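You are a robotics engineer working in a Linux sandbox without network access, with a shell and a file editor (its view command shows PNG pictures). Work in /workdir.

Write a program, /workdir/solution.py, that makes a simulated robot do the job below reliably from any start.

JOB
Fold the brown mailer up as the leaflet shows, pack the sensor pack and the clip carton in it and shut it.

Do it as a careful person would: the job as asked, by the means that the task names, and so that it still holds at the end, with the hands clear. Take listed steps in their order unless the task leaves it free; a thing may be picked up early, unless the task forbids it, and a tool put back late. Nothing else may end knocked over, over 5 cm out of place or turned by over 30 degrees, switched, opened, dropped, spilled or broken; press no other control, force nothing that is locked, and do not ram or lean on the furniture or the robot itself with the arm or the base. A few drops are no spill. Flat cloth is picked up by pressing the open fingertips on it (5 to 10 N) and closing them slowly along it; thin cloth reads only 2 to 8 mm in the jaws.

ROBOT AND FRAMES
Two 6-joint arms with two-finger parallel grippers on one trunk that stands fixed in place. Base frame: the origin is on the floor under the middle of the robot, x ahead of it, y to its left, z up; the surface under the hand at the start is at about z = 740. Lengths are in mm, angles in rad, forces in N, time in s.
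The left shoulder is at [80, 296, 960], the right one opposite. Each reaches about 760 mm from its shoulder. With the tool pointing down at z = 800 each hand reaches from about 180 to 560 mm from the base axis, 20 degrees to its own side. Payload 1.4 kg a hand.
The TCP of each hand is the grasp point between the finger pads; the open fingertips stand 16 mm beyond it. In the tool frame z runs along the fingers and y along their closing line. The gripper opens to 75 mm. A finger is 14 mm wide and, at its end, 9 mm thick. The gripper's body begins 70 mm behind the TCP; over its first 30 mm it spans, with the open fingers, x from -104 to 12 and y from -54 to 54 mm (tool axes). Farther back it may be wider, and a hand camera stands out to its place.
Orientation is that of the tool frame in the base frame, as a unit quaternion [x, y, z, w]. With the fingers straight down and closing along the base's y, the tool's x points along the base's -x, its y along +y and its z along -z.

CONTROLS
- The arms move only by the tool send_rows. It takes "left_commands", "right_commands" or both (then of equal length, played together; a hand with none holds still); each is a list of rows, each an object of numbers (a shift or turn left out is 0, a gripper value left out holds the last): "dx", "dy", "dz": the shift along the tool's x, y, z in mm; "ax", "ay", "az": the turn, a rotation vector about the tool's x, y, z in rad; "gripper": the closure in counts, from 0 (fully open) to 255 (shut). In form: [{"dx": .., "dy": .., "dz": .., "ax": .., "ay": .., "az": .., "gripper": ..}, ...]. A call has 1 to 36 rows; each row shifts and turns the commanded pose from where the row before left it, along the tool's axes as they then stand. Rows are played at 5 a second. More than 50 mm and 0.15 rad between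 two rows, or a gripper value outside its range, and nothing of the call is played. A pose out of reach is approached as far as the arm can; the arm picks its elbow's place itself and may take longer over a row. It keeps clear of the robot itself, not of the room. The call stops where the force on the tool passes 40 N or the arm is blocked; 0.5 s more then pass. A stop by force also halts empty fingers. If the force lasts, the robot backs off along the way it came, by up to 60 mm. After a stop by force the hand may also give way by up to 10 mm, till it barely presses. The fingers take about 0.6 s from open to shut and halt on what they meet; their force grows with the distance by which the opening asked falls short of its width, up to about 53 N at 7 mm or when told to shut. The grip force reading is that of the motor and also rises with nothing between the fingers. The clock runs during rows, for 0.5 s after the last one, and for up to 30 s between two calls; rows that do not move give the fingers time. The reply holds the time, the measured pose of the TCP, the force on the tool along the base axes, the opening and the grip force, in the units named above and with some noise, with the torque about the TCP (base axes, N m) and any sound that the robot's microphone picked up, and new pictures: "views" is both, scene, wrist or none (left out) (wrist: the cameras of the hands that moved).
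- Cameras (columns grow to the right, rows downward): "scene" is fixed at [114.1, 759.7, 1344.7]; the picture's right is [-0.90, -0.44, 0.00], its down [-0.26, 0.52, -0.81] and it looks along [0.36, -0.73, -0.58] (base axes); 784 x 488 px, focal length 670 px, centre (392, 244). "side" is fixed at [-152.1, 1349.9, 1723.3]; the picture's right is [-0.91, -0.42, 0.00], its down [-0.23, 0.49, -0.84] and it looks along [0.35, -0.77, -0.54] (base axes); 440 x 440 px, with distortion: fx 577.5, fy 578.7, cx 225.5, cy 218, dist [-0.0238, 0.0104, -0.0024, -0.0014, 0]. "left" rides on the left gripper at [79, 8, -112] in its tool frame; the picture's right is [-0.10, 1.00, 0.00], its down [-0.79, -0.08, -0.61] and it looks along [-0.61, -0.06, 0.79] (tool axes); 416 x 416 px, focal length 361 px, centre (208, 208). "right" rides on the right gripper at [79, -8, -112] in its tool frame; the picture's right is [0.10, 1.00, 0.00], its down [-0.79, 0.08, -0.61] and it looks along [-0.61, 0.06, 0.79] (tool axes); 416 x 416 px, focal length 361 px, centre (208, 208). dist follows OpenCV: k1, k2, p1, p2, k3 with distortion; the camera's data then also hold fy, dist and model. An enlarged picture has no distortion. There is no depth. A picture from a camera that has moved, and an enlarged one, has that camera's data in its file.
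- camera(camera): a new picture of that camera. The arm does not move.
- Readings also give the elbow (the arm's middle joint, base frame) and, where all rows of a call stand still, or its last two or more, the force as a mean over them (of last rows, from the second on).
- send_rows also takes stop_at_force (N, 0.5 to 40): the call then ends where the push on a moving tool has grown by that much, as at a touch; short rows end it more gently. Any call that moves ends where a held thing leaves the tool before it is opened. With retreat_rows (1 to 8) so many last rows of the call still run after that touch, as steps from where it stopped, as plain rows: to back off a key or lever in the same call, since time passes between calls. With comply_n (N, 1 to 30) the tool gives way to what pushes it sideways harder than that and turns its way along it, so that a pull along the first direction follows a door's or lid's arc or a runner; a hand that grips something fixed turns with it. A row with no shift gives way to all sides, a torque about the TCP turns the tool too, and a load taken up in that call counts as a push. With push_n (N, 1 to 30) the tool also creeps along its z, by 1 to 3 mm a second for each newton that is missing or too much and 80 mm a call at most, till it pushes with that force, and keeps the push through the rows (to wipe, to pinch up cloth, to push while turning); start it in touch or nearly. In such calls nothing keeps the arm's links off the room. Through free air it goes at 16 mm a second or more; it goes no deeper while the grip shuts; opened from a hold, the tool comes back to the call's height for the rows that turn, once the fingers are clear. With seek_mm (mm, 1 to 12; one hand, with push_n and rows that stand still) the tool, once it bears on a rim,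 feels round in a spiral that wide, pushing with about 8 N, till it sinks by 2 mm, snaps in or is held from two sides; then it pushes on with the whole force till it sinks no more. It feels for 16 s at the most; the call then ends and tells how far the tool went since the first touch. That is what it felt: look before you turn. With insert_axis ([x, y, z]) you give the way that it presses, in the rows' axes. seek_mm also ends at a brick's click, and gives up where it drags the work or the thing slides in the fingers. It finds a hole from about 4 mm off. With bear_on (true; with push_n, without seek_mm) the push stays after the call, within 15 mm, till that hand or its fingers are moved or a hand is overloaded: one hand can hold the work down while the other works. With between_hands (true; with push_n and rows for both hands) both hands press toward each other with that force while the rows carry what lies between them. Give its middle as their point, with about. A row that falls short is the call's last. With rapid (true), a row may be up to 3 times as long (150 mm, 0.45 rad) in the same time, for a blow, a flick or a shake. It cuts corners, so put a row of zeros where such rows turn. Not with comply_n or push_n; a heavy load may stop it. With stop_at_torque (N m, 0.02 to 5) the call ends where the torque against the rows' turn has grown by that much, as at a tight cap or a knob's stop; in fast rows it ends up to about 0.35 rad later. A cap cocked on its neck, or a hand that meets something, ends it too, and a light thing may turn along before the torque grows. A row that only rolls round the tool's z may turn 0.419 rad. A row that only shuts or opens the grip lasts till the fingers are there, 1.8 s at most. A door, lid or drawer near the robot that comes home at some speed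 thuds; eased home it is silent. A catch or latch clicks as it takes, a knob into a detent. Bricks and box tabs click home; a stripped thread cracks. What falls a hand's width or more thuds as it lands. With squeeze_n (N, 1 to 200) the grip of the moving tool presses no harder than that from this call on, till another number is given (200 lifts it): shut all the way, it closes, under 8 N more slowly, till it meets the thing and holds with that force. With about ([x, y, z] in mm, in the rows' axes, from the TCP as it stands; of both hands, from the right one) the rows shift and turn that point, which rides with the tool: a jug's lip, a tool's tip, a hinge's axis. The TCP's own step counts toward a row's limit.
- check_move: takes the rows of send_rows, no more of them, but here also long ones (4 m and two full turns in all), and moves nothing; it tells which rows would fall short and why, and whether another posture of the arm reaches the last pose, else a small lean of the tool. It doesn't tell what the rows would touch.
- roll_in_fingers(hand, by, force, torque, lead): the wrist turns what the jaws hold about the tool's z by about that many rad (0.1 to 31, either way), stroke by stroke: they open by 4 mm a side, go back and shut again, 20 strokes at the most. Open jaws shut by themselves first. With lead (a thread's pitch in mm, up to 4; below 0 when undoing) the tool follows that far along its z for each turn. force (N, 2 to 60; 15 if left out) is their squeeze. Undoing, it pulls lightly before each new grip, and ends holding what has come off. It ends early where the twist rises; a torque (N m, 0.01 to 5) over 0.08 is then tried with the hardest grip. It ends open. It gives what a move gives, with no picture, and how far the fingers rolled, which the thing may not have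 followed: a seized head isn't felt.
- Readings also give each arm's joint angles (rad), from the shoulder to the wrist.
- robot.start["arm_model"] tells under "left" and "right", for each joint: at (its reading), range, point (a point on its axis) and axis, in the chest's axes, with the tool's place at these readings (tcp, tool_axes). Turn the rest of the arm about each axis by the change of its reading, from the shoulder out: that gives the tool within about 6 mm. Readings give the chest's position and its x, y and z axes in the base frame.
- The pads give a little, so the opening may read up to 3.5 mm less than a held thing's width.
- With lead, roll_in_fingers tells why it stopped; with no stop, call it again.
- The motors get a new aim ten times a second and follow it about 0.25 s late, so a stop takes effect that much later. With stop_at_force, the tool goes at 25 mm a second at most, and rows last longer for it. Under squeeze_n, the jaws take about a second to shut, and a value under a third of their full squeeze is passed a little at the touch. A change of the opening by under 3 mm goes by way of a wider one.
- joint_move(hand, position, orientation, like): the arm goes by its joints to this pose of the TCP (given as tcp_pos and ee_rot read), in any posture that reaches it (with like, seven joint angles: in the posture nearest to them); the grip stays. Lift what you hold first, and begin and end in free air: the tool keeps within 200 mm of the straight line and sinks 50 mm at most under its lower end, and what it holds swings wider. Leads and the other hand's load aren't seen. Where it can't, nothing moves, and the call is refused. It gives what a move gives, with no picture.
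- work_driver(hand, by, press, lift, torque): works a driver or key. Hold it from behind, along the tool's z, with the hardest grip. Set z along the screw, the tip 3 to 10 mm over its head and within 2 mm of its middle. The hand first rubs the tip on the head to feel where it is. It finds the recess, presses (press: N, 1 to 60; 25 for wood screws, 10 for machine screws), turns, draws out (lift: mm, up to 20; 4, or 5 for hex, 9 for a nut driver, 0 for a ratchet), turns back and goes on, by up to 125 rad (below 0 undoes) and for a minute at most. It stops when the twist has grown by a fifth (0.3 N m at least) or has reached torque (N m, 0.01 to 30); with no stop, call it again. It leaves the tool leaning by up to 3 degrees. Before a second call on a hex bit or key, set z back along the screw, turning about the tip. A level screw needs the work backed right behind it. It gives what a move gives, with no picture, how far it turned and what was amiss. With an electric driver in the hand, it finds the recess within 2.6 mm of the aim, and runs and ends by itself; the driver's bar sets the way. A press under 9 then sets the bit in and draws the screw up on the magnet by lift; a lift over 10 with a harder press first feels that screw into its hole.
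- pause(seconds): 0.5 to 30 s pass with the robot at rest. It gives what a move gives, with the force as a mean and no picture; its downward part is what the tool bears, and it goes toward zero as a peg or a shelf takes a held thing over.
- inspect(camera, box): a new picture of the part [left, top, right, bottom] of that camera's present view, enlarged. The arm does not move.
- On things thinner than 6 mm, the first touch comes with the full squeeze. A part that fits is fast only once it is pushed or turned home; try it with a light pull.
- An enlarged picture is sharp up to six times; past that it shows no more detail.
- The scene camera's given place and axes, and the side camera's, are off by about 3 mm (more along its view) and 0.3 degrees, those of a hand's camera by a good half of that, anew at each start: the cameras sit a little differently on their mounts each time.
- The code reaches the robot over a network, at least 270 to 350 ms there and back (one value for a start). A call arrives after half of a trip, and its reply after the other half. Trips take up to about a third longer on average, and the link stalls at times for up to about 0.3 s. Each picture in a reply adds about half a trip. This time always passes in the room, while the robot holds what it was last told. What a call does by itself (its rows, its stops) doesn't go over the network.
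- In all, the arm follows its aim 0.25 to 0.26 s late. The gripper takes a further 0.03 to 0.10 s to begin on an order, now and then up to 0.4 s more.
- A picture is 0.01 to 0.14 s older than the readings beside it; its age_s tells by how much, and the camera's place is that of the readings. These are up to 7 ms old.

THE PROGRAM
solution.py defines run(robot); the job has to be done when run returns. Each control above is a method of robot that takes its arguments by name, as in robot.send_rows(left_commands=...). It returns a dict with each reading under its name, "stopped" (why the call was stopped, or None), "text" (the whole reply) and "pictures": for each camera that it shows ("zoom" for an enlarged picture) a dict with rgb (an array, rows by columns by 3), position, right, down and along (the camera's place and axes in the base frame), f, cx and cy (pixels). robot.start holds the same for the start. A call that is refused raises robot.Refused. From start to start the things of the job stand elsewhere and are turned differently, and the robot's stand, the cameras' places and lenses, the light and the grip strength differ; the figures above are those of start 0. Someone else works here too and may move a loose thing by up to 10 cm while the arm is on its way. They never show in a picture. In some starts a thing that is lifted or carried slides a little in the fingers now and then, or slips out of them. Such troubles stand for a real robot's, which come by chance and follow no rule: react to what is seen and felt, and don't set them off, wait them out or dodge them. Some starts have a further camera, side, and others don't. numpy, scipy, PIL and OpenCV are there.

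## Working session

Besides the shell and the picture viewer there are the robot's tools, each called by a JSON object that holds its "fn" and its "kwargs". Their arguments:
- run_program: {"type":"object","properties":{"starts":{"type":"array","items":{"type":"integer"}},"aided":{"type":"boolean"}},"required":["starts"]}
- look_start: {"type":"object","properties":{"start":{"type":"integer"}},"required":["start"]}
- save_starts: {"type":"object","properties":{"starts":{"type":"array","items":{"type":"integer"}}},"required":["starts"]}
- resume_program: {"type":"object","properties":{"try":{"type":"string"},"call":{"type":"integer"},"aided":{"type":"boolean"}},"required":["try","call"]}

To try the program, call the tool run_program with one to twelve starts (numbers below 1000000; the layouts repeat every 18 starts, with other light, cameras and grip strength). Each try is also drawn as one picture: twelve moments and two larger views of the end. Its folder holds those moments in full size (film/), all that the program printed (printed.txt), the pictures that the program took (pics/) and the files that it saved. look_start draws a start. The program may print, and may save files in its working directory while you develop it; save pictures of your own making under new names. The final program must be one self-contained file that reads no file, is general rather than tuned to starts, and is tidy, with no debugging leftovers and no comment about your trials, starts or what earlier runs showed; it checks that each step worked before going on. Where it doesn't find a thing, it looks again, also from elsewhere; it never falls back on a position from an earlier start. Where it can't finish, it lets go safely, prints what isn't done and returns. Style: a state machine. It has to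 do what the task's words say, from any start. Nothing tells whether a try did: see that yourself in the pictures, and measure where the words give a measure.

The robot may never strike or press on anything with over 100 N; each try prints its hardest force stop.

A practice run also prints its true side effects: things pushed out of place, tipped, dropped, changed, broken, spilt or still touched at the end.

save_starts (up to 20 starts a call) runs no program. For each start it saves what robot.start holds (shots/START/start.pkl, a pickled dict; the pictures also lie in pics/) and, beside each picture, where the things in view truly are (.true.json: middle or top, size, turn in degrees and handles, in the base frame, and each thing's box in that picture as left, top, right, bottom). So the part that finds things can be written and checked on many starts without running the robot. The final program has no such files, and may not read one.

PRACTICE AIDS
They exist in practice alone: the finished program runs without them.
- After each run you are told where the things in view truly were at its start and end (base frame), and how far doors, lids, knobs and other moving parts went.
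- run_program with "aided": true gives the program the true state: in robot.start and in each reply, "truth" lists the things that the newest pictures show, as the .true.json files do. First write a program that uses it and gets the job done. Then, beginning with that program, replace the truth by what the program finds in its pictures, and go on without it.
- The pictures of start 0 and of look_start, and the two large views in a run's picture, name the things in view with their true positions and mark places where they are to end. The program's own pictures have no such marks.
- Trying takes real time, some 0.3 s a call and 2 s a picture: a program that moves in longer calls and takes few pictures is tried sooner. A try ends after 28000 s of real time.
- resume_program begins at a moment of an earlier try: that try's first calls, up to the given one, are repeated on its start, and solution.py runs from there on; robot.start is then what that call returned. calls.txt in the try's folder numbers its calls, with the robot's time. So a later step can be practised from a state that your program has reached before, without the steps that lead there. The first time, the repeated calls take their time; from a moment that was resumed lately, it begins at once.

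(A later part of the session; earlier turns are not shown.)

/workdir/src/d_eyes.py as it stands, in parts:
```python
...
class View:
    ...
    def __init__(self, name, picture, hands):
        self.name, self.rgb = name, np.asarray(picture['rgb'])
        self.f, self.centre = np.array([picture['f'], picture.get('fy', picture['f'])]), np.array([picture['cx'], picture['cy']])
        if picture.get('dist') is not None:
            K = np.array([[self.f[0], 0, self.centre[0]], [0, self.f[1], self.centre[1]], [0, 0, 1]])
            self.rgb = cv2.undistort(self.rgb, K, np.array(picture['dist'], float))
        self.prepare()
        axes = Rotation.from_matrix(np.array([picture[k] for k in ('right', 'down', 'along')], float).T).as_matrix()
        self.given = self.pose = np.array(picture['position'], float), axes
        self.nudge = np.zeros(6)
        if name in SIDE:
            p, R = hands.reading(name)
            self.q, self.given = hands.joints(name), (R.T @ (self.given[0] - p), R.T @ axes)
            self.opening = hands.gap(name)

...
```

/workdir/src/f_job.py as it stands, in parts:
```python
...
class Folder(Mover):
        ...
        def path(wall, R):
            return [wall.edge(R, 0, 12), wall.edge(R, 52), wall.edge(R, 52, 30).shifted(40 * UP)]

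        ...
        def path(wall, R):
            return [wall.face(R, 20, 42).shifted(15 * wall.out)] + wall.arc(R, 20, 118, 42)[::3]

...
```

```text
truly, at the start (base frame, mm): brown mailer middle [476.0, 142.0, 741.0], turned -163.0 degrees; sensor pack middle [477.0, 492.0, 748.0], turned 60.0 degrees; brown mailer inside top [477.0, 139.0, 742.0], turned -163.0 degrees; clip carton middle [556.0, -193.0, 748.0], turned -28.0 degrees; brown mailer tuck flap middle [544.0, -90.0, 741.0], turned to -0.0 degrees (shut 90.0, open 0.0); brown mailer right lid wing middle [428.0, -44.0, 741.0], turned to 0.0 degrees (shut 90.0, open 0.0)
truly, at the end (base frame, mm): brown mailer right wall top middle [382.0, -91.0, 799.0], turned to 88.7 degrees (shut 90.0, open 0.0); brown mailer left wall top middle [391.0, 76.0, 799.0], turned to 89.1 degrees (shut 90.0, open 0.0); brown mailer right outer wall middle [382.0, -93.0, 770.0], turned to 89.5 degrees (shut 90.0, open 0.0); brown mailer right inner wall middle [382.0, -88.0, 771.0], turned to 90.6 degrees (shut 90.0, open 0.0); brown mailer left outer wall middle [391.0, 78.0, 770.0], turned to 89.5 degrees (shut 90.0, open 0.0); brown mailer left inner wall middle [391.0, 73.0, 771.0], turned to 90.2 degrees (shut 90.0, open 0.0); brown mailer lid middle [388.0, -8.0, 797.0], turned to 92.7 degrees (shut 90.0, open 0.0); brown mailer front wall middle [334.0, -5.0, 770.0], turned to 91.1 degrees (shut 90.0, open 0.0); brown mailer tuck flap middle [336.0, -5.0, 769.0], turned to 86.7 degrees (shut 90.0, open 0.0); brown mailer back wall middle [440.0, -10.0, 770.0], turned to 89.4 degrees (shut 90.0, open 0.0)
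truly, parts that move: brown mailer tuck flap turns from 90 (shut) to 0 (open) degrees: -0 at the start, -2.7 to 109.8 on the way, 86.7 at the end; brown mailer right lid wing turns from 90 (shut) to 0 (open) degrees: 0 at the start, -1.4 to 121.7 on the way, 89 at the end; brown mailer right front ear turns from 90 (shut) to 0 (open) degrees: -0 at the start, -9.6 to 169.9 on the way, 89.5 at the end; brown mailer front wall turns from 90 (shut) to 0 (open) degrees: 0 at the start, -35.9 to 145.7 on the way, 91.1 at the end; brown mailer right outer wall turns from 90 (shut) to 0 (open) degrees: -0 at the start, -3 to 90.8 on the way, 89.5 at the end; brown mailer right wall top turns from 90 (shut) to 0 (open) degrees: -0 at the start, -0.1 to 102.4 on the way, 88.7 at the end; brown mailer right inner wall turns from 90 (shut) to 0 (open) degrees: -0 at the start, -0.1 to 107.9 on the way, 90.6 at the end; brown mailer left front ear turns from 90 (shut) to 0 (open) degrees: -0 at the start, -9.6 to 163.6 on the way, 89.4 at the end

start 115: the program ran to its end; ended at 2143 s after 760 calls; force stops 0; side effects: none; picture: runs/070_start115/film.png
truly, at the start (base frame, mm): brown mailer middle [340.0, 151.0, 741.0], turned -169.0 degrees; sensor pack middle [365.0, 351.0, 748.0], turned -118.0 degrees; brown mailer inside top [341.0, 147.0, 742.0], turned -169.0 degrees; clip carton middle [319.0, -220.0, 748.0], turned -115.0 degrees; brown mailer right lid wing middle [275.0, -30.0, 741.0], turned to 0.0 degrees (shut 90.0, open 0.0); brown mailer right back ear middle [251.0, 51.0, 741.0], turned to 0.0 degrees (shut 90.0, open 0.0); brown mailer lid middle [372.0, -9.0, 741.0], turned to -0.0 degrees (shut 90.0, open 0.0); brown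 mailer back wall middle [356.0, 70.0, 741.0], turned to -0.0 degrees (shut 90.0, open 0.0); brown mailer tuck flap middle [387.0, -86.0, 741.0], turned to -0.0 degrees (shut 90.0, open 0.0); brown mailer right outer wall middle [227.0, 129.0, 741.0], turned to -0.0 degrees (shut 90.0, open 0.0); brown mailer right wall top middle [197.0, 123.0, 741.0], turned to -0.0 degrees (shut 90.0, open 0.0); brown mailer right inner wall middle [166.0, 117.0, 741.0], turned to -0.0 degrees (shut 90.0, open 0.0); brown mailer front wall middle [324.0, 232.0, 741.0], turned to 0.0 degrees (shut 90.0, open 0.0); brown mailer left lid wing middle [469.0, 8.0, 741.0], turned to 0.0 degrees (shut 90.0, open 0.0); brown mailer right front ear middle [220.0, 210.0, 741.0], turned to -0.0 degrees (shut 90.0, open 0.0); brown mailer left front ear middle [429.0, 251.0, 741.0], turned to -0.0 degrees (shut 90.0, open 0.0)
truly, at the end (base frame, mm): brown mailer middle [388.0, -7.0, 741.0], turned -91.0 degrees; brown mailer right wall top middle [386.0, -91.0, 799.0], turned to 89.9 degrees (shut 90.0, open 0.0); brown mailer right outer wall middle [386.0, -93.0, 770.0], turned to 89.5 degrees (shut 90.0, open 0.0); brown mailer left wall top middle [390.0, 76.0, 799.0], turned to 88.5 degrees (shut 90.0, open 0.0); brown mailer right inner wall middle [386.0, -88.0, 771.0], turned to 89.4 degrees (shut 90.0, open 0.0); brown mailer left outer wall middle [390.0, 79.0, 770.0], turned to 89.5 degrees (shut 90.0, open 0.0); brown mailer left inner wall middle [390.0, 74.0, 771.0], turned to 90.8 degrees (shut 90.0, open 0.0); brown mailer left lid wing middle [391.0, 71.0, 775.0], turned to 89.0 degrees (shut 90.0, open 0.0); brown mailer lid middle [390.0, -7.0, 797.0], turned to 92.5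 degrees (shut 90.0, open 0.0); brown mailer front wall middle [335.0, -6.0, 770.0], turned to 90.9 degrees (shut 90.0, open 0.0); brown mailer tuck flap middle [337.0, -6.0, 769.0], turned to 86.9 degrees (shut 90.0, open 0.0); brown mailer back wall middle [442.0, -9.0, 770.0], turned to 89.6 degrees (shut 90.0, open 0.0)
truly, parts that move: brown mailer right lid wing turns from 90 (shut) to 0 (open) degrees: 0 at the start, -1.4 to 122.4 on the way, 89 at the end; brown mailer right back ear turns from 90 (shut) to 0 (open) degrees: 0 at the start, -37.9 to 157.5 on the way, 89.4 at the end; brown mailer lid turns from 90 (shut) to 0 (open) degrees: -0 at the start, -79 to 98 on the way, 92.5 at the end; brown mailer back wall turns from 90 (shut) to 0 (open) degrees: -0 at the start, -0.1 to 152.4 on the way, 89.6 at the end; brown mailer tuck flap turns from 90 (shut) to 0 (open) degrees: -0 at the start, -4.5 to 108.7 on the way, 86.9 at the end; brown mailer right outer wall turns from 90 (shut) to 0 (open) degrees: -0 at the start, -3.1 to 90.7 on the way, 89.5 at the end; brown mailer right wall top turns from 90 (shut) to 0 (open) degrees: -0 at the start, -0 to 102.6 on the way, 89.9 at the end; brown mailer right inner wall turns from 90 (shut) to 0 (open) degrees: -0 at the start, -0 to 108.1 on the way, 89.4 at the end

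start 116: the program ran to its end; ended at 2043 s after 724 calls; force stops 0; side effects: none; picture: runs/070_start116/film.png
truly, at the start (base frame, mm): brown mailer middle [467.0, 21.0, 741.0], turned 70.0 degrees; sensor pack middle [490.0, 407.0, 748.0], turned -137.0 degrees; brown mailer inside top [463.0, 22.0, 742.0], turned 70.0 degrees; clip carton middle [410.0, -259.0, 748.0], turned -167.0 degrees; brown mailer left back ear middle [355.0, -53.0, 741.0], turned to 0.0 degrees (shut 90.0, open 0.0); brown mailer right lid wing middle [344.0, 169.0, 741.0], turned to 0.0 degrees (shut 90.0, open 0.0); brown mailer left inner wall middle [407.0, -146.0, 741.0], turned to 0.0 degrees (shut 90.0, open 0.0); brown mailer tuck flap middle [238.0, 102.0, 741.0], turned to -0.0 degrees (shut 90.0, open 0.0); brown mailer left wall top middle [418.0, -117.0, 741.0], turned to 0.0 degrees (shut 90.0, open 0.0); brown mailer left lid wing middle [278.0, -17.0, 741.0], turned to 0.0 degrees (shut 90.0, open 0.0); brown mailer lid middle [312.0, 75.0, 741.0], turned to -0.0 degrees (shut 90.0, open 0.0); brown mailer left outer wall middle [428.0, -88.0, 741.0], turned to -0.0 degrees (shut 90.0, open 0.0); brown mailer right back ear middle [426.0, 148.0, 741.0], turned to 0.0 degrees (shut 90.0, open 0.0); brown mailer back wall middle [389.0, 48.0, 741.0], turned to -0.0 degrees (shut 90.0, open 0.0); brown mailer left front ear middle [507.0, -107.0, 741.0], turned to -0.0 degrees (shut 90.0, open 0.0); brown mailer right outer wall middle [505.0, 129.0, 741.0], turned to -0.0 degrees (shut 90.0, open 0.0)
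truly, at the end (base frame, mm): brown mailer middle [389.0, -1.0, 741.0], turned -90.0 degrees; brown mailer right wall top middle [388.0, -85.0, 799.0], turned to 89.0 degrees (shut 90.0, open 0.0); brown mailer left wall top middle [390.0, 83.0, 799.0], turned to 89.9 degrees (shut 90.0, open 0.0); brown mailer right outer wall middle [388.0, -87.0, 770.0], turned to 89.5 degrees (shut 90.0, open 0.0); brown mailer left outer wall middle [390.0, 85.0, 770.0], turned to 89.5 degrees (shut 90.0, open 0.0); brown mailer right inner wall middle [388.0, -82.0, 771.0], turned to 90.3 degrees (shut 90.0, open 0.0); brown mailer left lid wing middle [389.0, 77.0, 775.0], turned to 89.0 degrees (shut 90.0, open 0.0); brown mailer left inner wall middle [390.0, 80.0, 771.0], turned to 89.4 degrees (shut 90.0, open 0.0); brown mailer lid middle [389.0, -1.0, 797.0], turned to 90.9 degrees (shut 90.0, open 0.0); brown mailer front wall middle [334.0, -1.0, 770.0], turned to 87.6 degrees (shut 90.0, open 0.0); brown mailer tuck flap middle [337.0, -1.0, 769.0], turned to 88.6 degrees (shut 90.0, open 0.0); brown mailer back wall middle [442.0, -1.0, 770.0], turned to 91.3 degrees (shut 90.0, open 0.0)
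truly, parts that move: brown mailer left back ear turns from 90 (shut) to 0 (open) degrees: 0 at the start, -40.3 to 159.9 on the way, 89.5 at the end; brown mailer right lid wing turns from 90 (shut) to 0 (open) degrees: 0 at the start, -1.4 to 121.3 on the way, 89 at the end; brown mailer left inner wall turns from 90 (shut) to 0 (open) degrees: 0 at the start, 0 to 107.1 on the way, 89.4 at the end; brown mailer tuck flap turns from 90 (shut) to 0 (open) degrees: -0 at the start, -4.6 to 114.2 on the way, 88.6 at the end; brown mailer left wall top turns from 90 (shut) to 0 (open) degrees: 0 at the start, -0.1 to 101.2 on the way, 89.9 at the end; brown mailer left lid wing turns from 90 (shut) to 0 (open) degrees: 0 at the start, -1.7 to 120.6 on the way, 89 at the end; brown mailer lid turns from 90 (shut) to 0 (open) degrees: -0 at the start, -80.6 to 91 on the way, 90.9 at the end; brown mailer left outer wall turns from 90 (shut) to 0 (open) degrees: -0 at the start, -2.8 to 90 on the way, 89.5 at the end

start 117: the program ran to its end; ended at 2071 s after 734 calls; force stops 0; side effects: none; picture: runs/070_start117/film.png
truly, at the start (base frame, mm): brown mailer middle [396.0, -50.0, 741.0], turned -159.0 degrees; sensor pack middle [300.0, 172.0, 748.0], turned -24.0 degrees; brown mailer inside top [397.0, -54.0, 742.0], turned -159.0 degrees; clip carton middle [319.0, -425.0, 748.0], turned -141.0 degrees; brown mailer right lid wing middle [364.0, -240.0, 741.0], turned to 0.0 degrees (shut 90.0, open 0.0); brown mailer right back ear middle [326.0, -165.0, 741.0], turned to 0.0 degrees (shut 90.0, open 0.0); brown mailer lid middle [455.0, -203.0, 741.0], turned to -0.0 degrees (shut 90.0, open 0.0); brown mailer right outer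 wall middle [288.0, -93.0, 741.0], turned to -0.0 degrees (shut 90.0, open 0.0); brown mailer right wall top middle [259.0, -104.0, 741.0], turned to 0.0 degrees (shut 90.0, open 0.0); brown mailer back wall middle [426.0, -127.0, 741.0], turned to -0.0 degrees (shut 90.0, open 0.0); brown mailer right inner wall middle [231.0, -115.0, 741.0], turned to 0.0 degrees (shut 90.0, open 0.0); brown mailer right front ear middle [266.0, -14.0, 741.0], turned to -0.0 degrees (shut 90.0, open 0.0); brown mailer tuck flap middle [484.0, -276.0, 741.0], turned to -0.0 degrees (shut 90.0, open 0.0); brown mailer front wall middle [365.0, 26.0, 741.0], turned to 0.0 degrees (shut 90.0, open 0.0); brown mailer left lid wing middle [548.0, -168.0, 741.0], turned to 0.0 degrees (shut 90.0, open 0.0); brown mailer left back ear middle [525.0, -87.0, 741.0], turned to 0.0 degrees (shut 90.0, open 0.0)
truly, at the end (base frame, mm): brown mailer right wall top middle [389.0, -83.0, 799.0], turned to 88.6 degrees (shut 90.0, open 0.0); brown mailer left wall top middle [390.0, 85.0, 799.0], turned to 87.8 degrees (shut 90.0, open 0.0); brown mailer right outer wall middle [389.0, -85.0, 770.0], turned to 89.5 degrees (shut 90.0, open 0.0); brown mailer left outer wall middle [390.0, 87.0, 770.0], turned to 89.5 degrees (shut 90.0, open 0.0); brown mailer left lid wing middle [389.0, 79.0, 775.0], turned to 89.0 degrees (shut 90.0, open 0.0); brown mailer right inner wall middle [389.0, -80.0, 771.0], turned to 90.7 degrees (shut 90.0, open 0.0); brown mailer left inner wall middle [390.0, 82.0, 771.0], turned to 91.5 degrees (shut 90.0, open 0.0); brown mailer lid middle [389.0, 1.0, 797.0], turned to 90.9 degrees (shut 90.0, open 0.0); brown mailer front wall middle [335.0, 1.0, 770.0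], turned to 87.5 degrees (shut 90.0, open 0.0); brown mailer tuck flap middle [338.0, 1.0, 769.0], turned to 88.6 degrees (shut 90.0, open 0.0); brown mailer back wall middle [443.0, 1.0, 770.0], turned to 91.3 degrees (shut 90.0, open 0.0)
truly, parts that move: brown mailer right lid wing turns from 90 (shut) to 0 (open) degrees: 0 at the start, -1.4 to 121.5 on the way, 89 at the end; brown mailer right back ear turns from 90 (shut) to 0 (open) degrees: 0 at the start, -40.8 to 157 on the way, 89.5 at the end; brown mailer lid turns from 90 (shut) to 0 (open) degrees: -0 at the start, -81.2 to 91 on the way, 90.9 at the end; brown mailer right outer wall turns from 90 (shut) to 0 (open) degrees: -0 at the start, -3.2 to 90.8 on the way, 89.5 at the end; brown mailer right wall top turns from 90 (shut) to 0 (open) degrees: 0 at the start, 0 to 102.4 on the way, 88.6 at the end; brown mailer back wall turns from 90 (shut) to 0 (open) degrees: -0 at the start, -0 to 153 on the way, 91.3 at the end; brown mailer right inner wall turns from 90 (shut) to 0 (open) degrees: 0 at the start, 0 to 107.6 on the way, 90.7 at the end; brown mailer right front ear turns from 90 (shut) to 0 (open) degrees: -0 at the start, -11.6 to 168.3 on the way, 89.5 at the end
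pack sensor pack: the arm was stopped: stopped in row 4 (left hand): the held thing left the tool; the commanded pose is now the measured one

start 118: the program ran to its end; ended at 1943 s after 703 calls; force stops 0; side effects: none; picture: runs/070_start118/film.png
truly, at the start (base frame, mm): brown mailer middle [301.0, -117.0, 741.0], turned -141.0 degrees; sensor pack middle [283.0, 207.0, 748.0], turned 130.0 degrees; brown mailer inside top [303.0, -120.0, 742.0], turned -141.0 degrees; clip carton middle [253.0, -397.0, 748.0], turned -94.0 degrees; brown mailer left front ear middle [332.0, 13.0, 741.0], turned to -0.0 degrees (shut 90.0, open 0.0); brown mailer front wall middle [249.0, -53.0, 741.0], turned to 0.0 degrees (shut 90.0, open 0.0); brown mailer right back ear middle [269.0, -247.0, 741.0], turned to 0.0 degrees (shut 90.0, open 0.0); brown mailer left outer wall middle [390.0, -44.0, 741.0], turned to -0.0 degrees (shut 90.0, open 0.0); brown mailer right lid wing middle [329.0, -307.0, 741.0], turned to 0.0 degrees (shut 90.0, open 0.0); brown mailer left wall top middle [414.0, -24.0, 741.0], turned to 0.0 degrees (shut 90.0, open 0.0); brown mailer back wall middle [353.0, -181.0, 741.0], turned to -0.0 degrees (shut 90.0, open 0.0); brown mailer lid middle [405.0, -244.0, 741.0], turned to -0.0 degrees (shut 90.0, open 0.0); brown mailer right outer wall middle [212.0, -190.0, 741.0], turned to -0.0 degrees (shut 90.0, open 0.0); brown mailer left inner wall middle [438.0, -5.0, 741.0], turned to 0.0 degrees (shut 90.0, open 0.0); brown mailer right wall top middle [188.0, -209.0, 741.0], turned to -0.0 degrees (shut 90.0, open 0.0); brown mailer right front ear middle [167.0, -122.0, 741.0], turned to -0.0 degrees (shut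 90.0, open 0.0)
truly, at the end (base frame, mm): brown mailer middle [388.0, 3.0, 741.0], turned -91.0 degrees; brown mailer left wall top middle [390.0, 87.0, 799.0], turned to 88.4 degrees (shut 90.0, open 0.0); brown mailer right wall top middle [387.0, -80.0, 799.0], turned to 87.5 degrees (shut 90.0, open 0.0); brown mailer left outer wall middle [390.0, 89.0, 770.0], turned to 89.5 degrees (shut 90.0, open 0.0); brown mailer left lid wing middle [389.0, 81.0, 775.0], turned to 89.0 degrees (shut 90.0, open 0.0); brown mailer left inner wall middle [390.0, 84.0, 771.0], turned to 90.9 degrees (shut 90.0, open 0.0); brown mailer right outer wall middle [387.0, -83.0, 770.0], turned to 89.5 degrees (shut 90.0, open 0.0); brown mailer right inner wall middle [387.0, -78.0, 771.0], turned to 91.8 degrees (shut 90.0, open 0.0); brown mailer lid middle [388.0, 3.0, 797.0], turned to 90.9 degrees (shut 90.0, open 0.0); brown mailer front wall middle [333.0, 4.0, 770.0], turned to 87.4 degrees (shut 90.0, open 0.0); brown mailer tuck flap middle [336.0, 4.0, 769.0], turned to 88.6 degrees (shut 90.0, open 0.0); brown mailer back wall middle [441.0, 2.0, 770.0], turned to 91.3 degrees (shut 90.0, open 0.0)
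truly, parts that move: brown mailer left front ear turns from 90 (shut) to 0 (open) degrees: -0 at the start, -10.2 to 166.1 on the way, 89.5 at the end; brown mailer front wall turns from 90 (shut) to 0 (open) degrees: 0 at the start, -36.6 to 146 on the way, 87.4 at the end; brown mailer right back ear turns from 90 (shut) to 0 (open) degrees: 0 at the start, -17.3 to 157.9 on the way, 89.5 at the end; brown mailer left outer wall turns from 90 (shut) to 0 (open) degrees: -0 at the start, -2.6 to 90.1 on the way, 89.5 at the end; brown mailer right lid wing turns from 90 (shut) to 0 (open) degrees: 0 at the start, -1.4 to 120.7 on the way, 89 at the end; brown mailer left wall top turns from 90 (shut) to 0 (open) degrees: 0 at the start, 0 to 100.8 on the way, 88.4 at the end; brown mailer back wall turns from 90 (shut) to 0 (open) degrees: -0 at the start, -0 to 151.7 on the way, 91.3 at the end; brown mailer lid turns from 90 (shut) to 0 (open) degrees: -0 at the start, -80.2 to 91 on the way, 90.9 at the end

start 119: the program ran to its end; ended at 2141 s after 728 calls; force stops 0; side effects: none; picture: runs/070_start119/film.png
truly, at the start (base frame, mm): brown mailer middle [470.0, 210.0, 741.0], turned 110.0 degrees; sensor pack middle [510.0, 458.0, 748.0], turned 139.0 degrees; brown mailer inside top [466.0, 208.0, 742.0], turned 110.0 degrees; clip carton middle [485.0, -260.0, 748.0], turned -100.0 degrees; brown mailer right inner wall middle [411.0, 377.0, 741.0], turned to 0.0 degrees (shut 90.0, open 0.0); brown mailer right wall top middle [421.0, 347.0, 741.0], turned to 0.0 degrees (shut 90.0, open 0.0); brown mailer right back ear middle [358.0, 283.0, 741.0], turned to 0.0 degrees (shut 90.0, open 0.0); brown mailer right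 outer wall middle [431.0, 318.0, 741.0], turned to -0.0 degrees (shut 90.0, open 0.0); brown mailer right lid wing middle [281.0, 247.0, 741.0], turned to 0.0 degrees (shut 90.0, open 0.0); brown mailer right front ear middle [510.0, 338.0, 741.0], turned to -0.0 degrees (shut 90.0, open 0.0)
truly, at the end (base frame, mm): brown mailer middle [390.0, -9.0, 741.0], turned -91.0 degrees; brown mailer right wall top middle [389.0, -92.0, 799.0], turned to 88.3 degrees (shut 90.0, open 0.0); brown mailer right outer wall middle [389.0, -95.0, 770.0], turned to 89.5 degrees (shut 90.0, open 0.0); brown mailer left wall top middle [392.0, 75.0, 799.0], turned to 88.1 degrees (shut 90.0, open 0.0); brown mailer right inner wall middle [389.0, -90.0, 771.0], turned to 91.0 degrees (shut 90.0, open 0.0); brown mailer left outer wall middle [392.0, 77.0, 770.0], turned to 89.5 degrees (shut 90.0, open 0.0); brown mailer left inner wall middle [391.0, 72.0, 771.0], turned to 91.2 degrees (shut 90.0, open 0.0); brown mailer left lid wing middle [392.0, 69.0, 775.0], turned to 89.0 degrees (shut 90.0, open 0.0); brown mailer lid middle [392.0, -9.0, 797.0], turned to 92.6 degrees (shut 90.0, open 0.0); brown mailer front wall middle [337.0, -8.0, 770.0], turned to 90.9 degrees (shut 90.0, open 0.0); brown mailer tuck flap middle [339.0, -8.0, 769.0], turned to 86.9 degrees (shut 90.0, open 0.0); brown mailer back wall middle [444.0, -10.0, 770.0], turned to 89.6 degrees (shut 90.0, open 0.0)
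truly, parts that move: brown mailer right inner wall turns from 90 (shut) to 0 (open) degrees: 0 at the start, 0 to 108.4 on the way, 91 at the end; brown mailer right wall top turns from 90 (shut) to 0 (open) degrees: 0 at the start, 0 to 102.4 on the way, 88.3 at the end; brown mailer right back ear turns from 90 (shut) to 0 (open) degrees: 0 at the start, -36.2 to 159 on the way, 89.5 at the end; brown mailer right outer wall turns from 90 (shut) to 0 (open) degrees: -0 at the start, -3.2 to 90.8 on the way, 89.5 at the end; brown mailer right lid wing turns from 90 (shut) to 0 (open) degrees: 0 at the start, -1.4 to 122.5 on the way, 89 at the end; brown mailer right front ear turns from 90 (shut) to 0 (open) degrees: -0 at the start, -9.7 to 166.2 on the way, 89.5 at the end; brown mailer back wall turns from 90 (shut) to 0 (open) degrees: -0 at the start, -0 to 152 on the way, 89.6 at the end; brown mailer lid turns from 90 (shut) to 0 (open) degrees: -0 at the start, -81.4 to 98.1 on the way, 92.6 at the end
```

```bash
cd /workdir; for d in runs/070_start*; do echo "== $d: $(cat $d/printed.txt | tr '\n' '|' | cut -c1-300)"; done; ls runs/070_start108 runs/070_start108/film; ls runs/070_start108/pics | tail -20; grep -il "thud" runs/070_start*/calls.txt; tail -5 runs/070_start108/calls.txt | cut -c1-300
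```

```text
== runs/070_start108: 
== runs/070_start109: 
== runs/070_start110: 
== runs/070_start111: 
== runs/070_start112: pack sensor pack: the fingers came down on the sensor pack|
== runs/070_start113: pack clip carton: the fingers missed the clip carton|
== runs/070_start114: 
== runs/070_start115: 
== runs/070_start116: 
== runs/070_start117: pack sensor pack: the arm was stopped: stopped in row 4 (left hand): the held thing left the tool; the commanded pose is now the measured one|
== runs/070_start118: 
== runs/070_start119: 
runs/070_start108:
calls.txt
film
film.png
pics
printed.txt
solution.py

runs/070_start108/film:
00_0s.png
01_76s.png
02_168s.png
03_391s.png
04_621s.png
05_819s.png
06_1045s.png
07_1336s.png
08_1582s.png
09_1799s.png
10_1947s.png
11_2073s.png
783_right.json
783_right.png
785_right.json
785_right.png
787_scene.json
787_scene.png
788_side.json
788_side.png
803_left.json
803_left.png
805_left.json
805_left.png
808_right.json
808_right.png
810_right.json
810_right.png
812_scene.json
812_scene.png
813_side.json
813_side.png
752 2065.9 s send_rows
753 2067.1 s send_rows
754 2071.5 s send_rows
755 2071.8 s camera
756 2072.2 s camera
```

View /workdir/runs/070_start117/film.png

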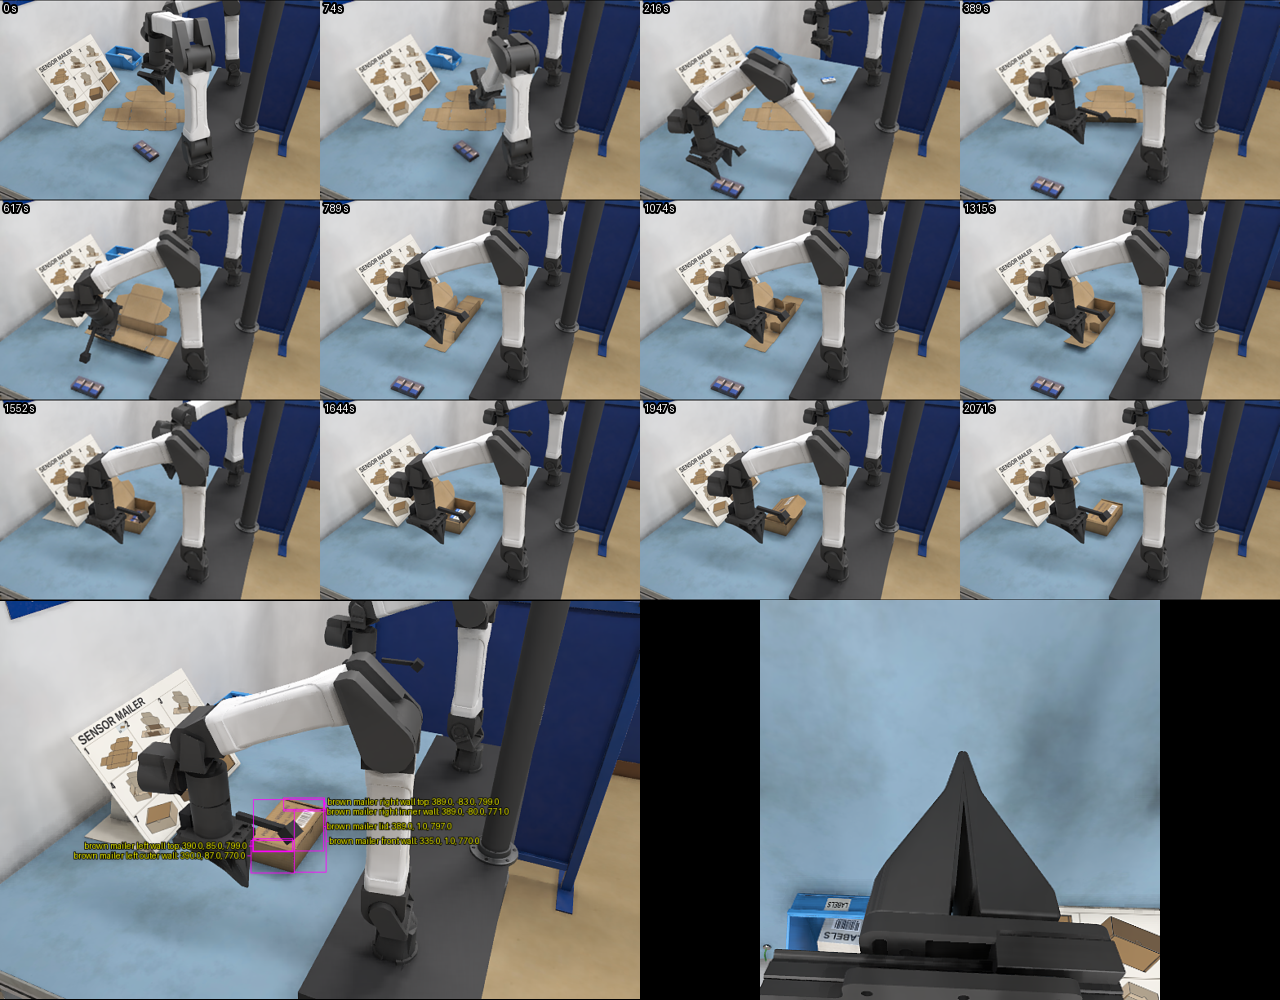

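```bash
cd /workdir; cat > /tmp/mont.py <<'E'
import sys,glob,json,os,re
import numpy as np, cv2
run=sys.argv[1]
def load(p):
    j=json.load(open(p[:-4]+'.json')); return cv2.imread(p),j
def proj(j,P):
    d=np.array(P)-j['position']; z=d@j['along']; return np.array([j['cx']+j['f']*(d@j['right'])/z, j['cy']+j['f']*(d@j['down'])/z]),z
tiles=[]
for d in sorted(glob.glob(f'runs/{run}_start*')):
    pics=sorted(glob.glob(d+'/pics/*.png'),key=lambda p:int(os.path.basename(p).split('_')[0]))
    hand=[p for p in pics if p.endswith(('left.png','right.png'))]
    # hand picture with the most blue inside the box's floor region, late in the try
    bestp=None;bs=-1
    for p in hand[-45:]:
        im,j=load(p)
        pts=[proj(j,[390+a,b,755]) for a,b in((-50,-75),(50,-75),(50,75),(-50,75))]
        if min(z for _,z in pts)<50: continue
        m=np.zeros(im.shape[:2],np.uint8); cv2.fillPoly(m,[np.array([q for q,_ in pts]).astype(np.int32)],1)
        f=im.astype(float); blue=(f[...,0]>1.45*f[...,2]+10)&(f[...,0]>1.3*f[...,1])
        s=(blue&(m>0)).sum()
        if s>bs: bs,bestp=s,p
    a=cv2.resize(load(bestp)[0],(310,310))
    last=[p for p in pics if p.endswith('scene.png')][-1]
    im,j=load(last); c,_=proj(j,[390,0,770]); x,y=c.astype(int)
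    im=cv2.copyMakeBorder(im,100,100,100,100,0); b=cv2.resize(im[y:y+200,x:x+200],(310,310),interpolation=cv2.INTER_CUBIC)
    cv2.putText(a,d.split('start')[1]+' '+os.path.basename(bestp),(4,18),0,0.55,(0,255,255),2)
    tiles.append(np.hstack([a,b]))
while len(tiles)%3: tiles.append(np.zeros_like(tiles[0]))
cv2.imwrite(f'/tmp/mont_{run}.png',np.vstack([np.hstack(tiles[i:i+3]) for i in range(0,len(tiles),3)]))
E
python3 /tmp/mont.py 070; cat runs/070_start108/pics/812_scene.json | head -c 400
```

```text
{"position": [28.6, 1027.3, 1519.8], "right": [-0.9078, -0.4195, 0.0], "down": [-0.2483, 0.5373, -0.806], "along": [0.3381, -0.7317, -0.5919], "f": 670.4, "cx": 392.0, "cy": 244.0, "age_s": 0.082}
```

View /tmp/mont_070.png

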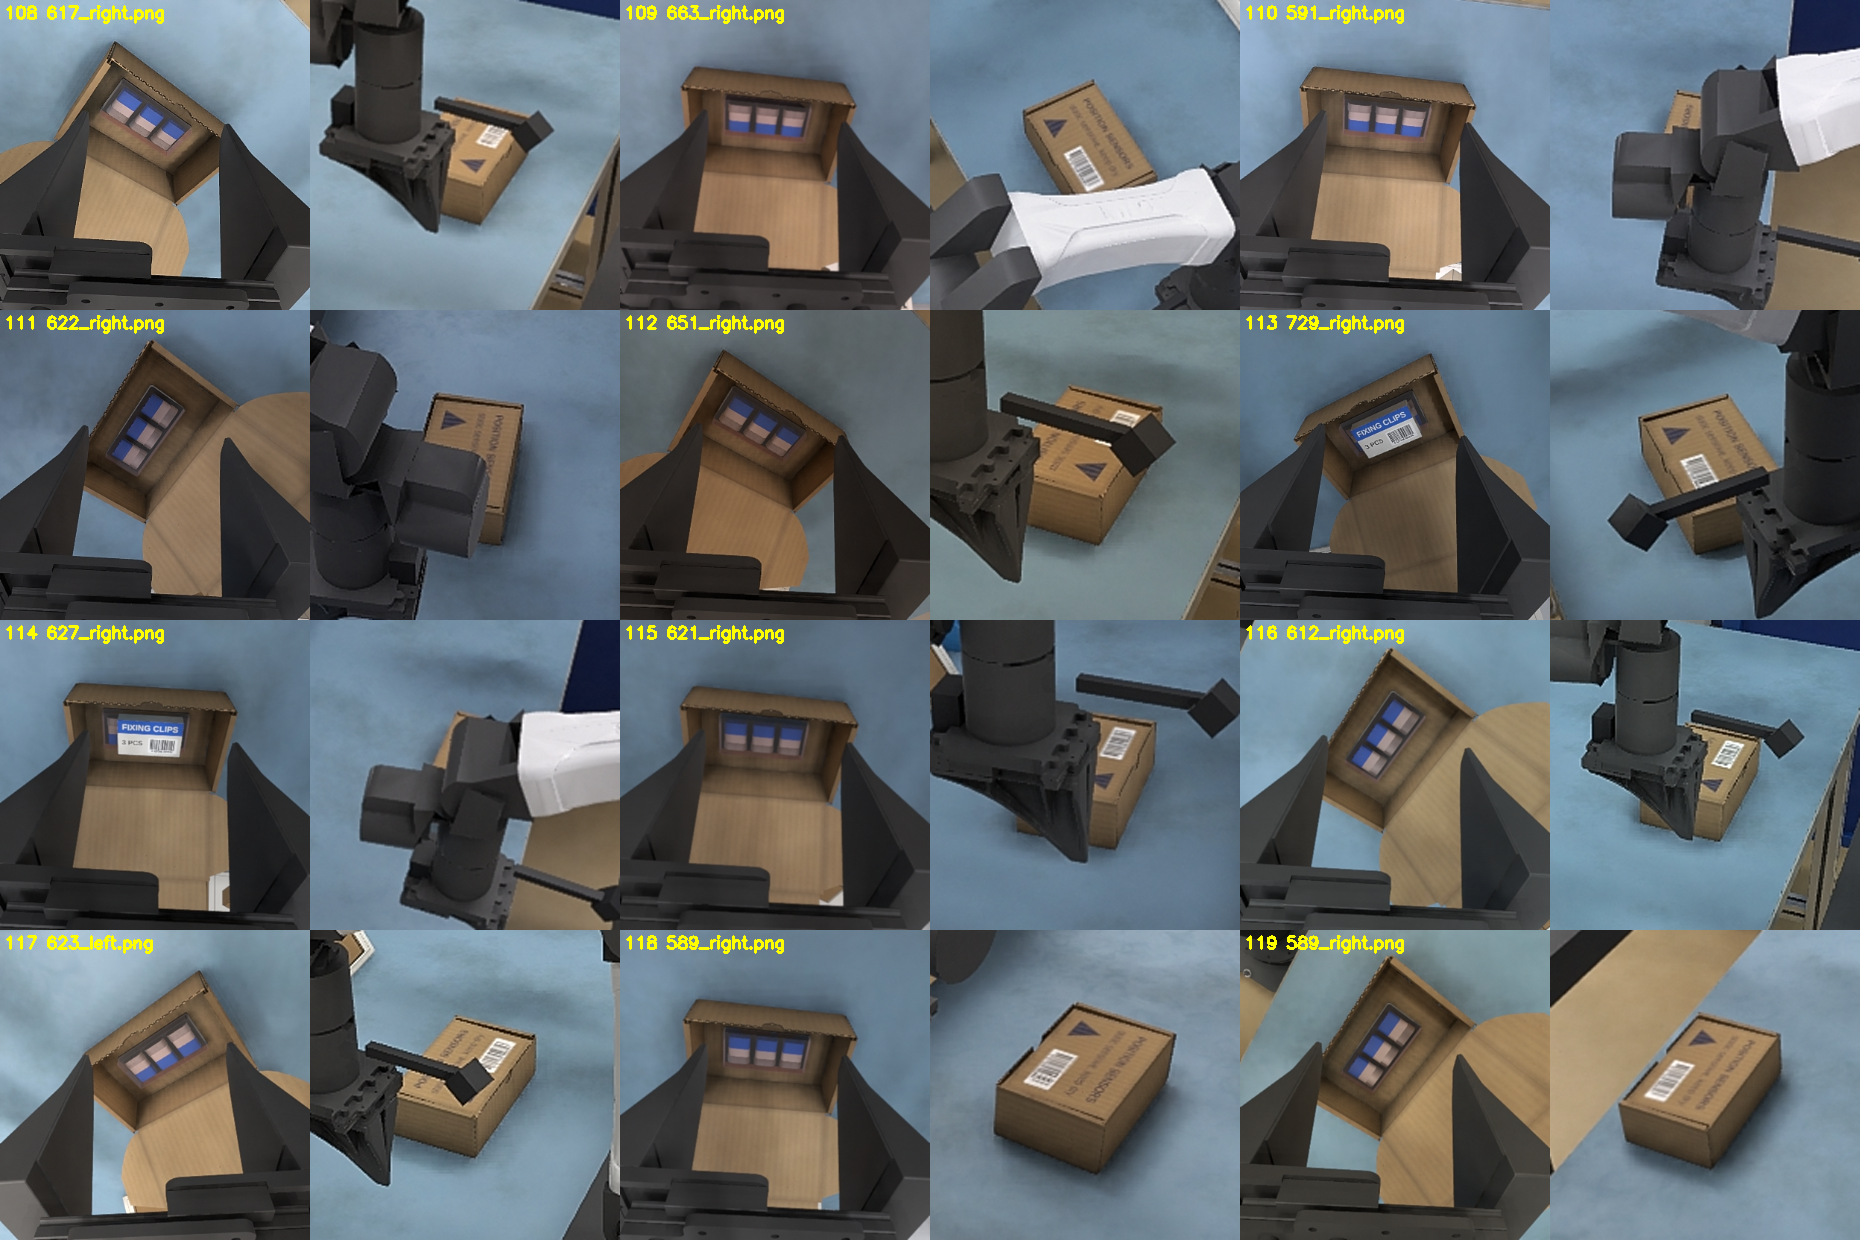

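```bash
cd /workdir; python3 - <<'E'
s=open('/tmp/mont.py').read()
s=s.replace("blue=(f[...,0]>1.45*f[...,2]+10)&(f[...,0]>1.3*f[...,1])","blue=(f[...,0]>1.45*f[...,2]+10)&(f[...,0]>1.3*f[...,1]); white=(f.min(2)>110)&(f.min(2)>0.8*f.max(2))")
s=s.replace("s=(blue&(m>0)).sum()","s=min((blue&(m>0)).sum(),(white&(m>0)).sum())")
s=s.replace("last=[p for p in pics if p.endswith('scene.png')][-1]","last=[p for p in pics if p.endswith('right.png')][-1]")
s=s.replace("im=cv2.copyMakeBorder(im,100,100,100,100,0); b=cv2.resize(im[y:y+200,x:x+200],(310,310),interpolation=cv2.INTER_CUBIC)","b=cv2.resize(im,(310,310))")
open('/tmp/mont.py','w').write(s)
E
python3 /tmp/mont.py 070
```

```text
(no output)
```

View /tmp/mont_070.png

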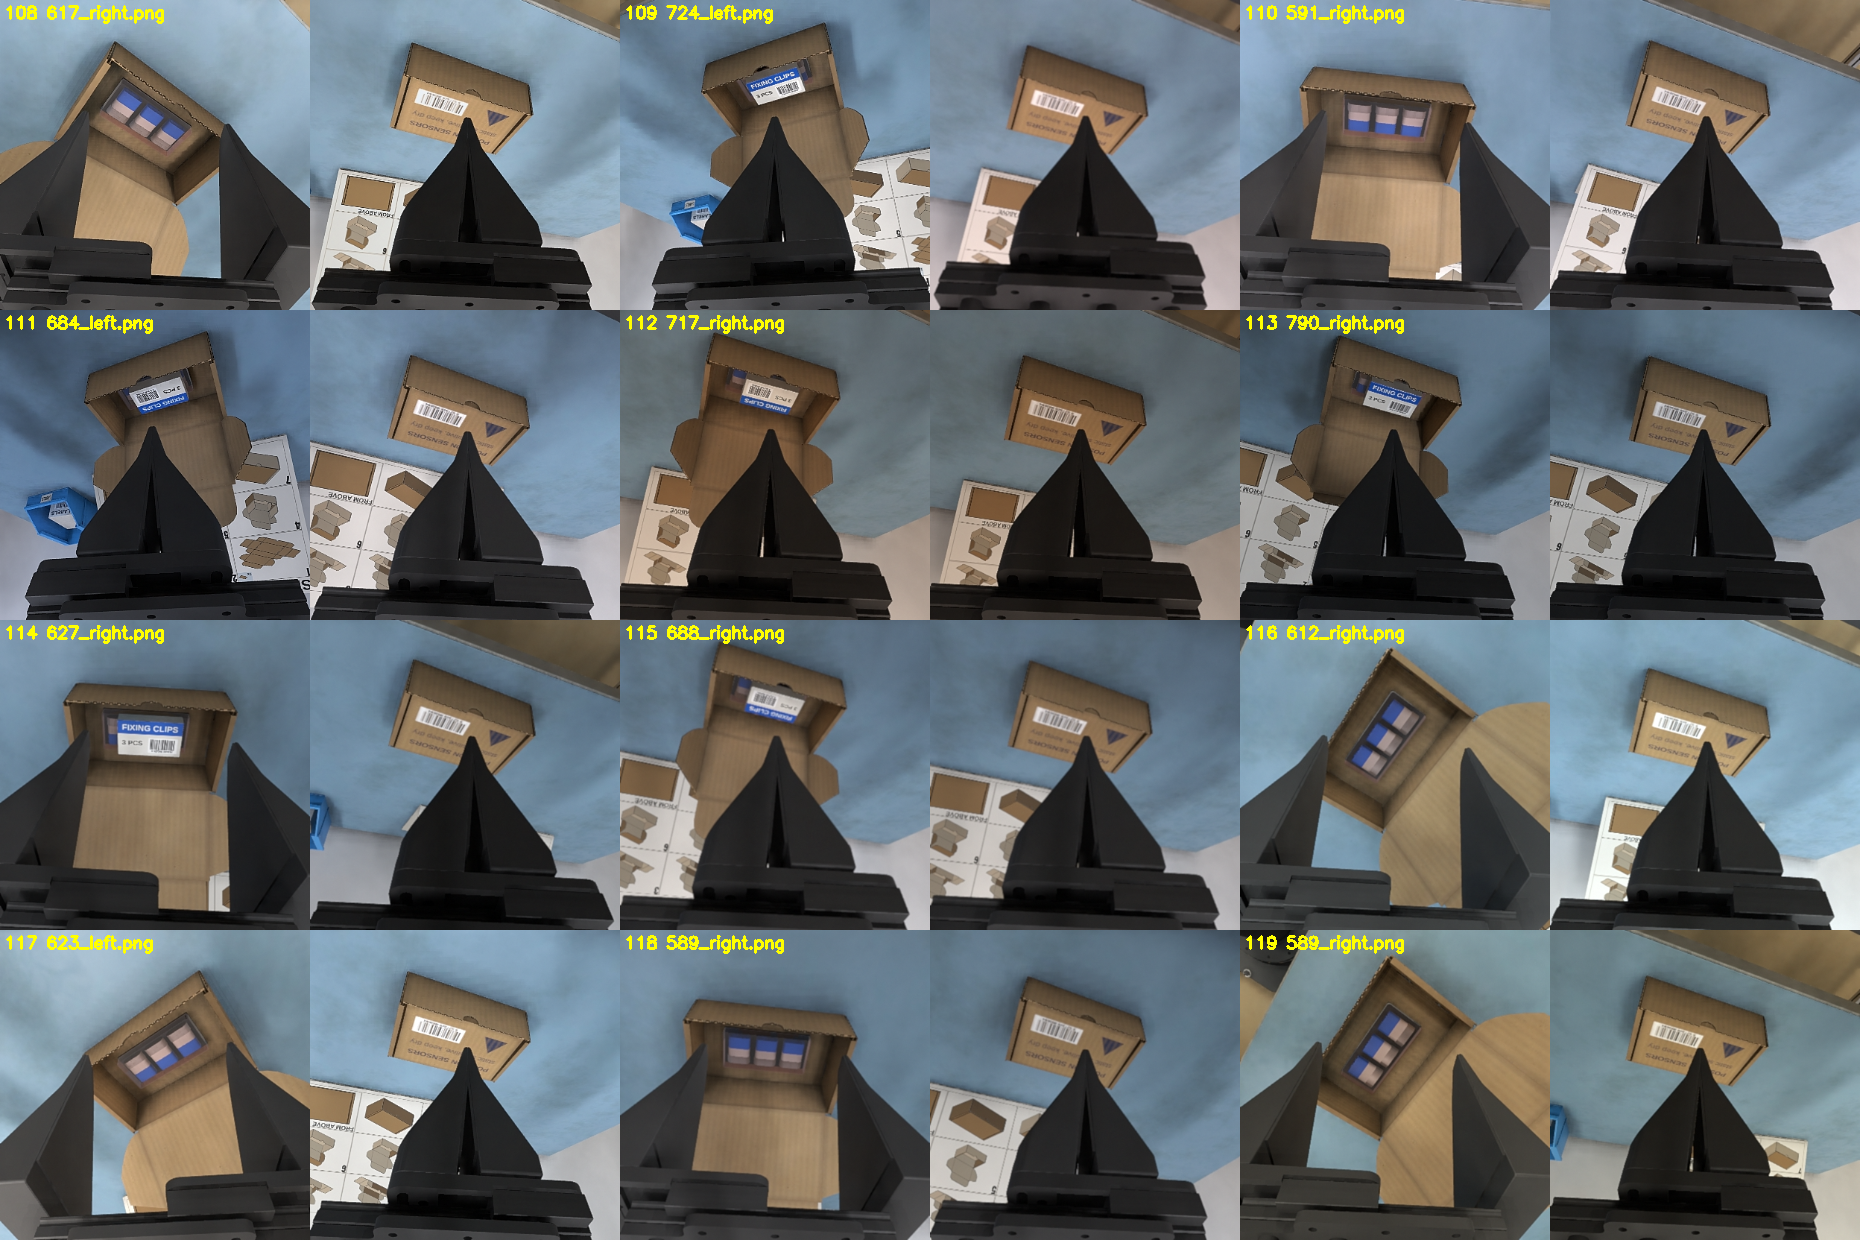

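```bash
cd /workdir; python3 - <<'E'
s=open('/tmp/mont.py').read()
s=s.replace("for p in hand[-45:]:","for p in [p for p in hand if int(os.path.basename(p).split('_')[0])>int(os.path.basename(pics[-1]).split('_')[0])-165]:")
open('/tmp/mont.py','w').write(s)
E
python3 /tmp/mont.py 070
```

```text
(no output)
```

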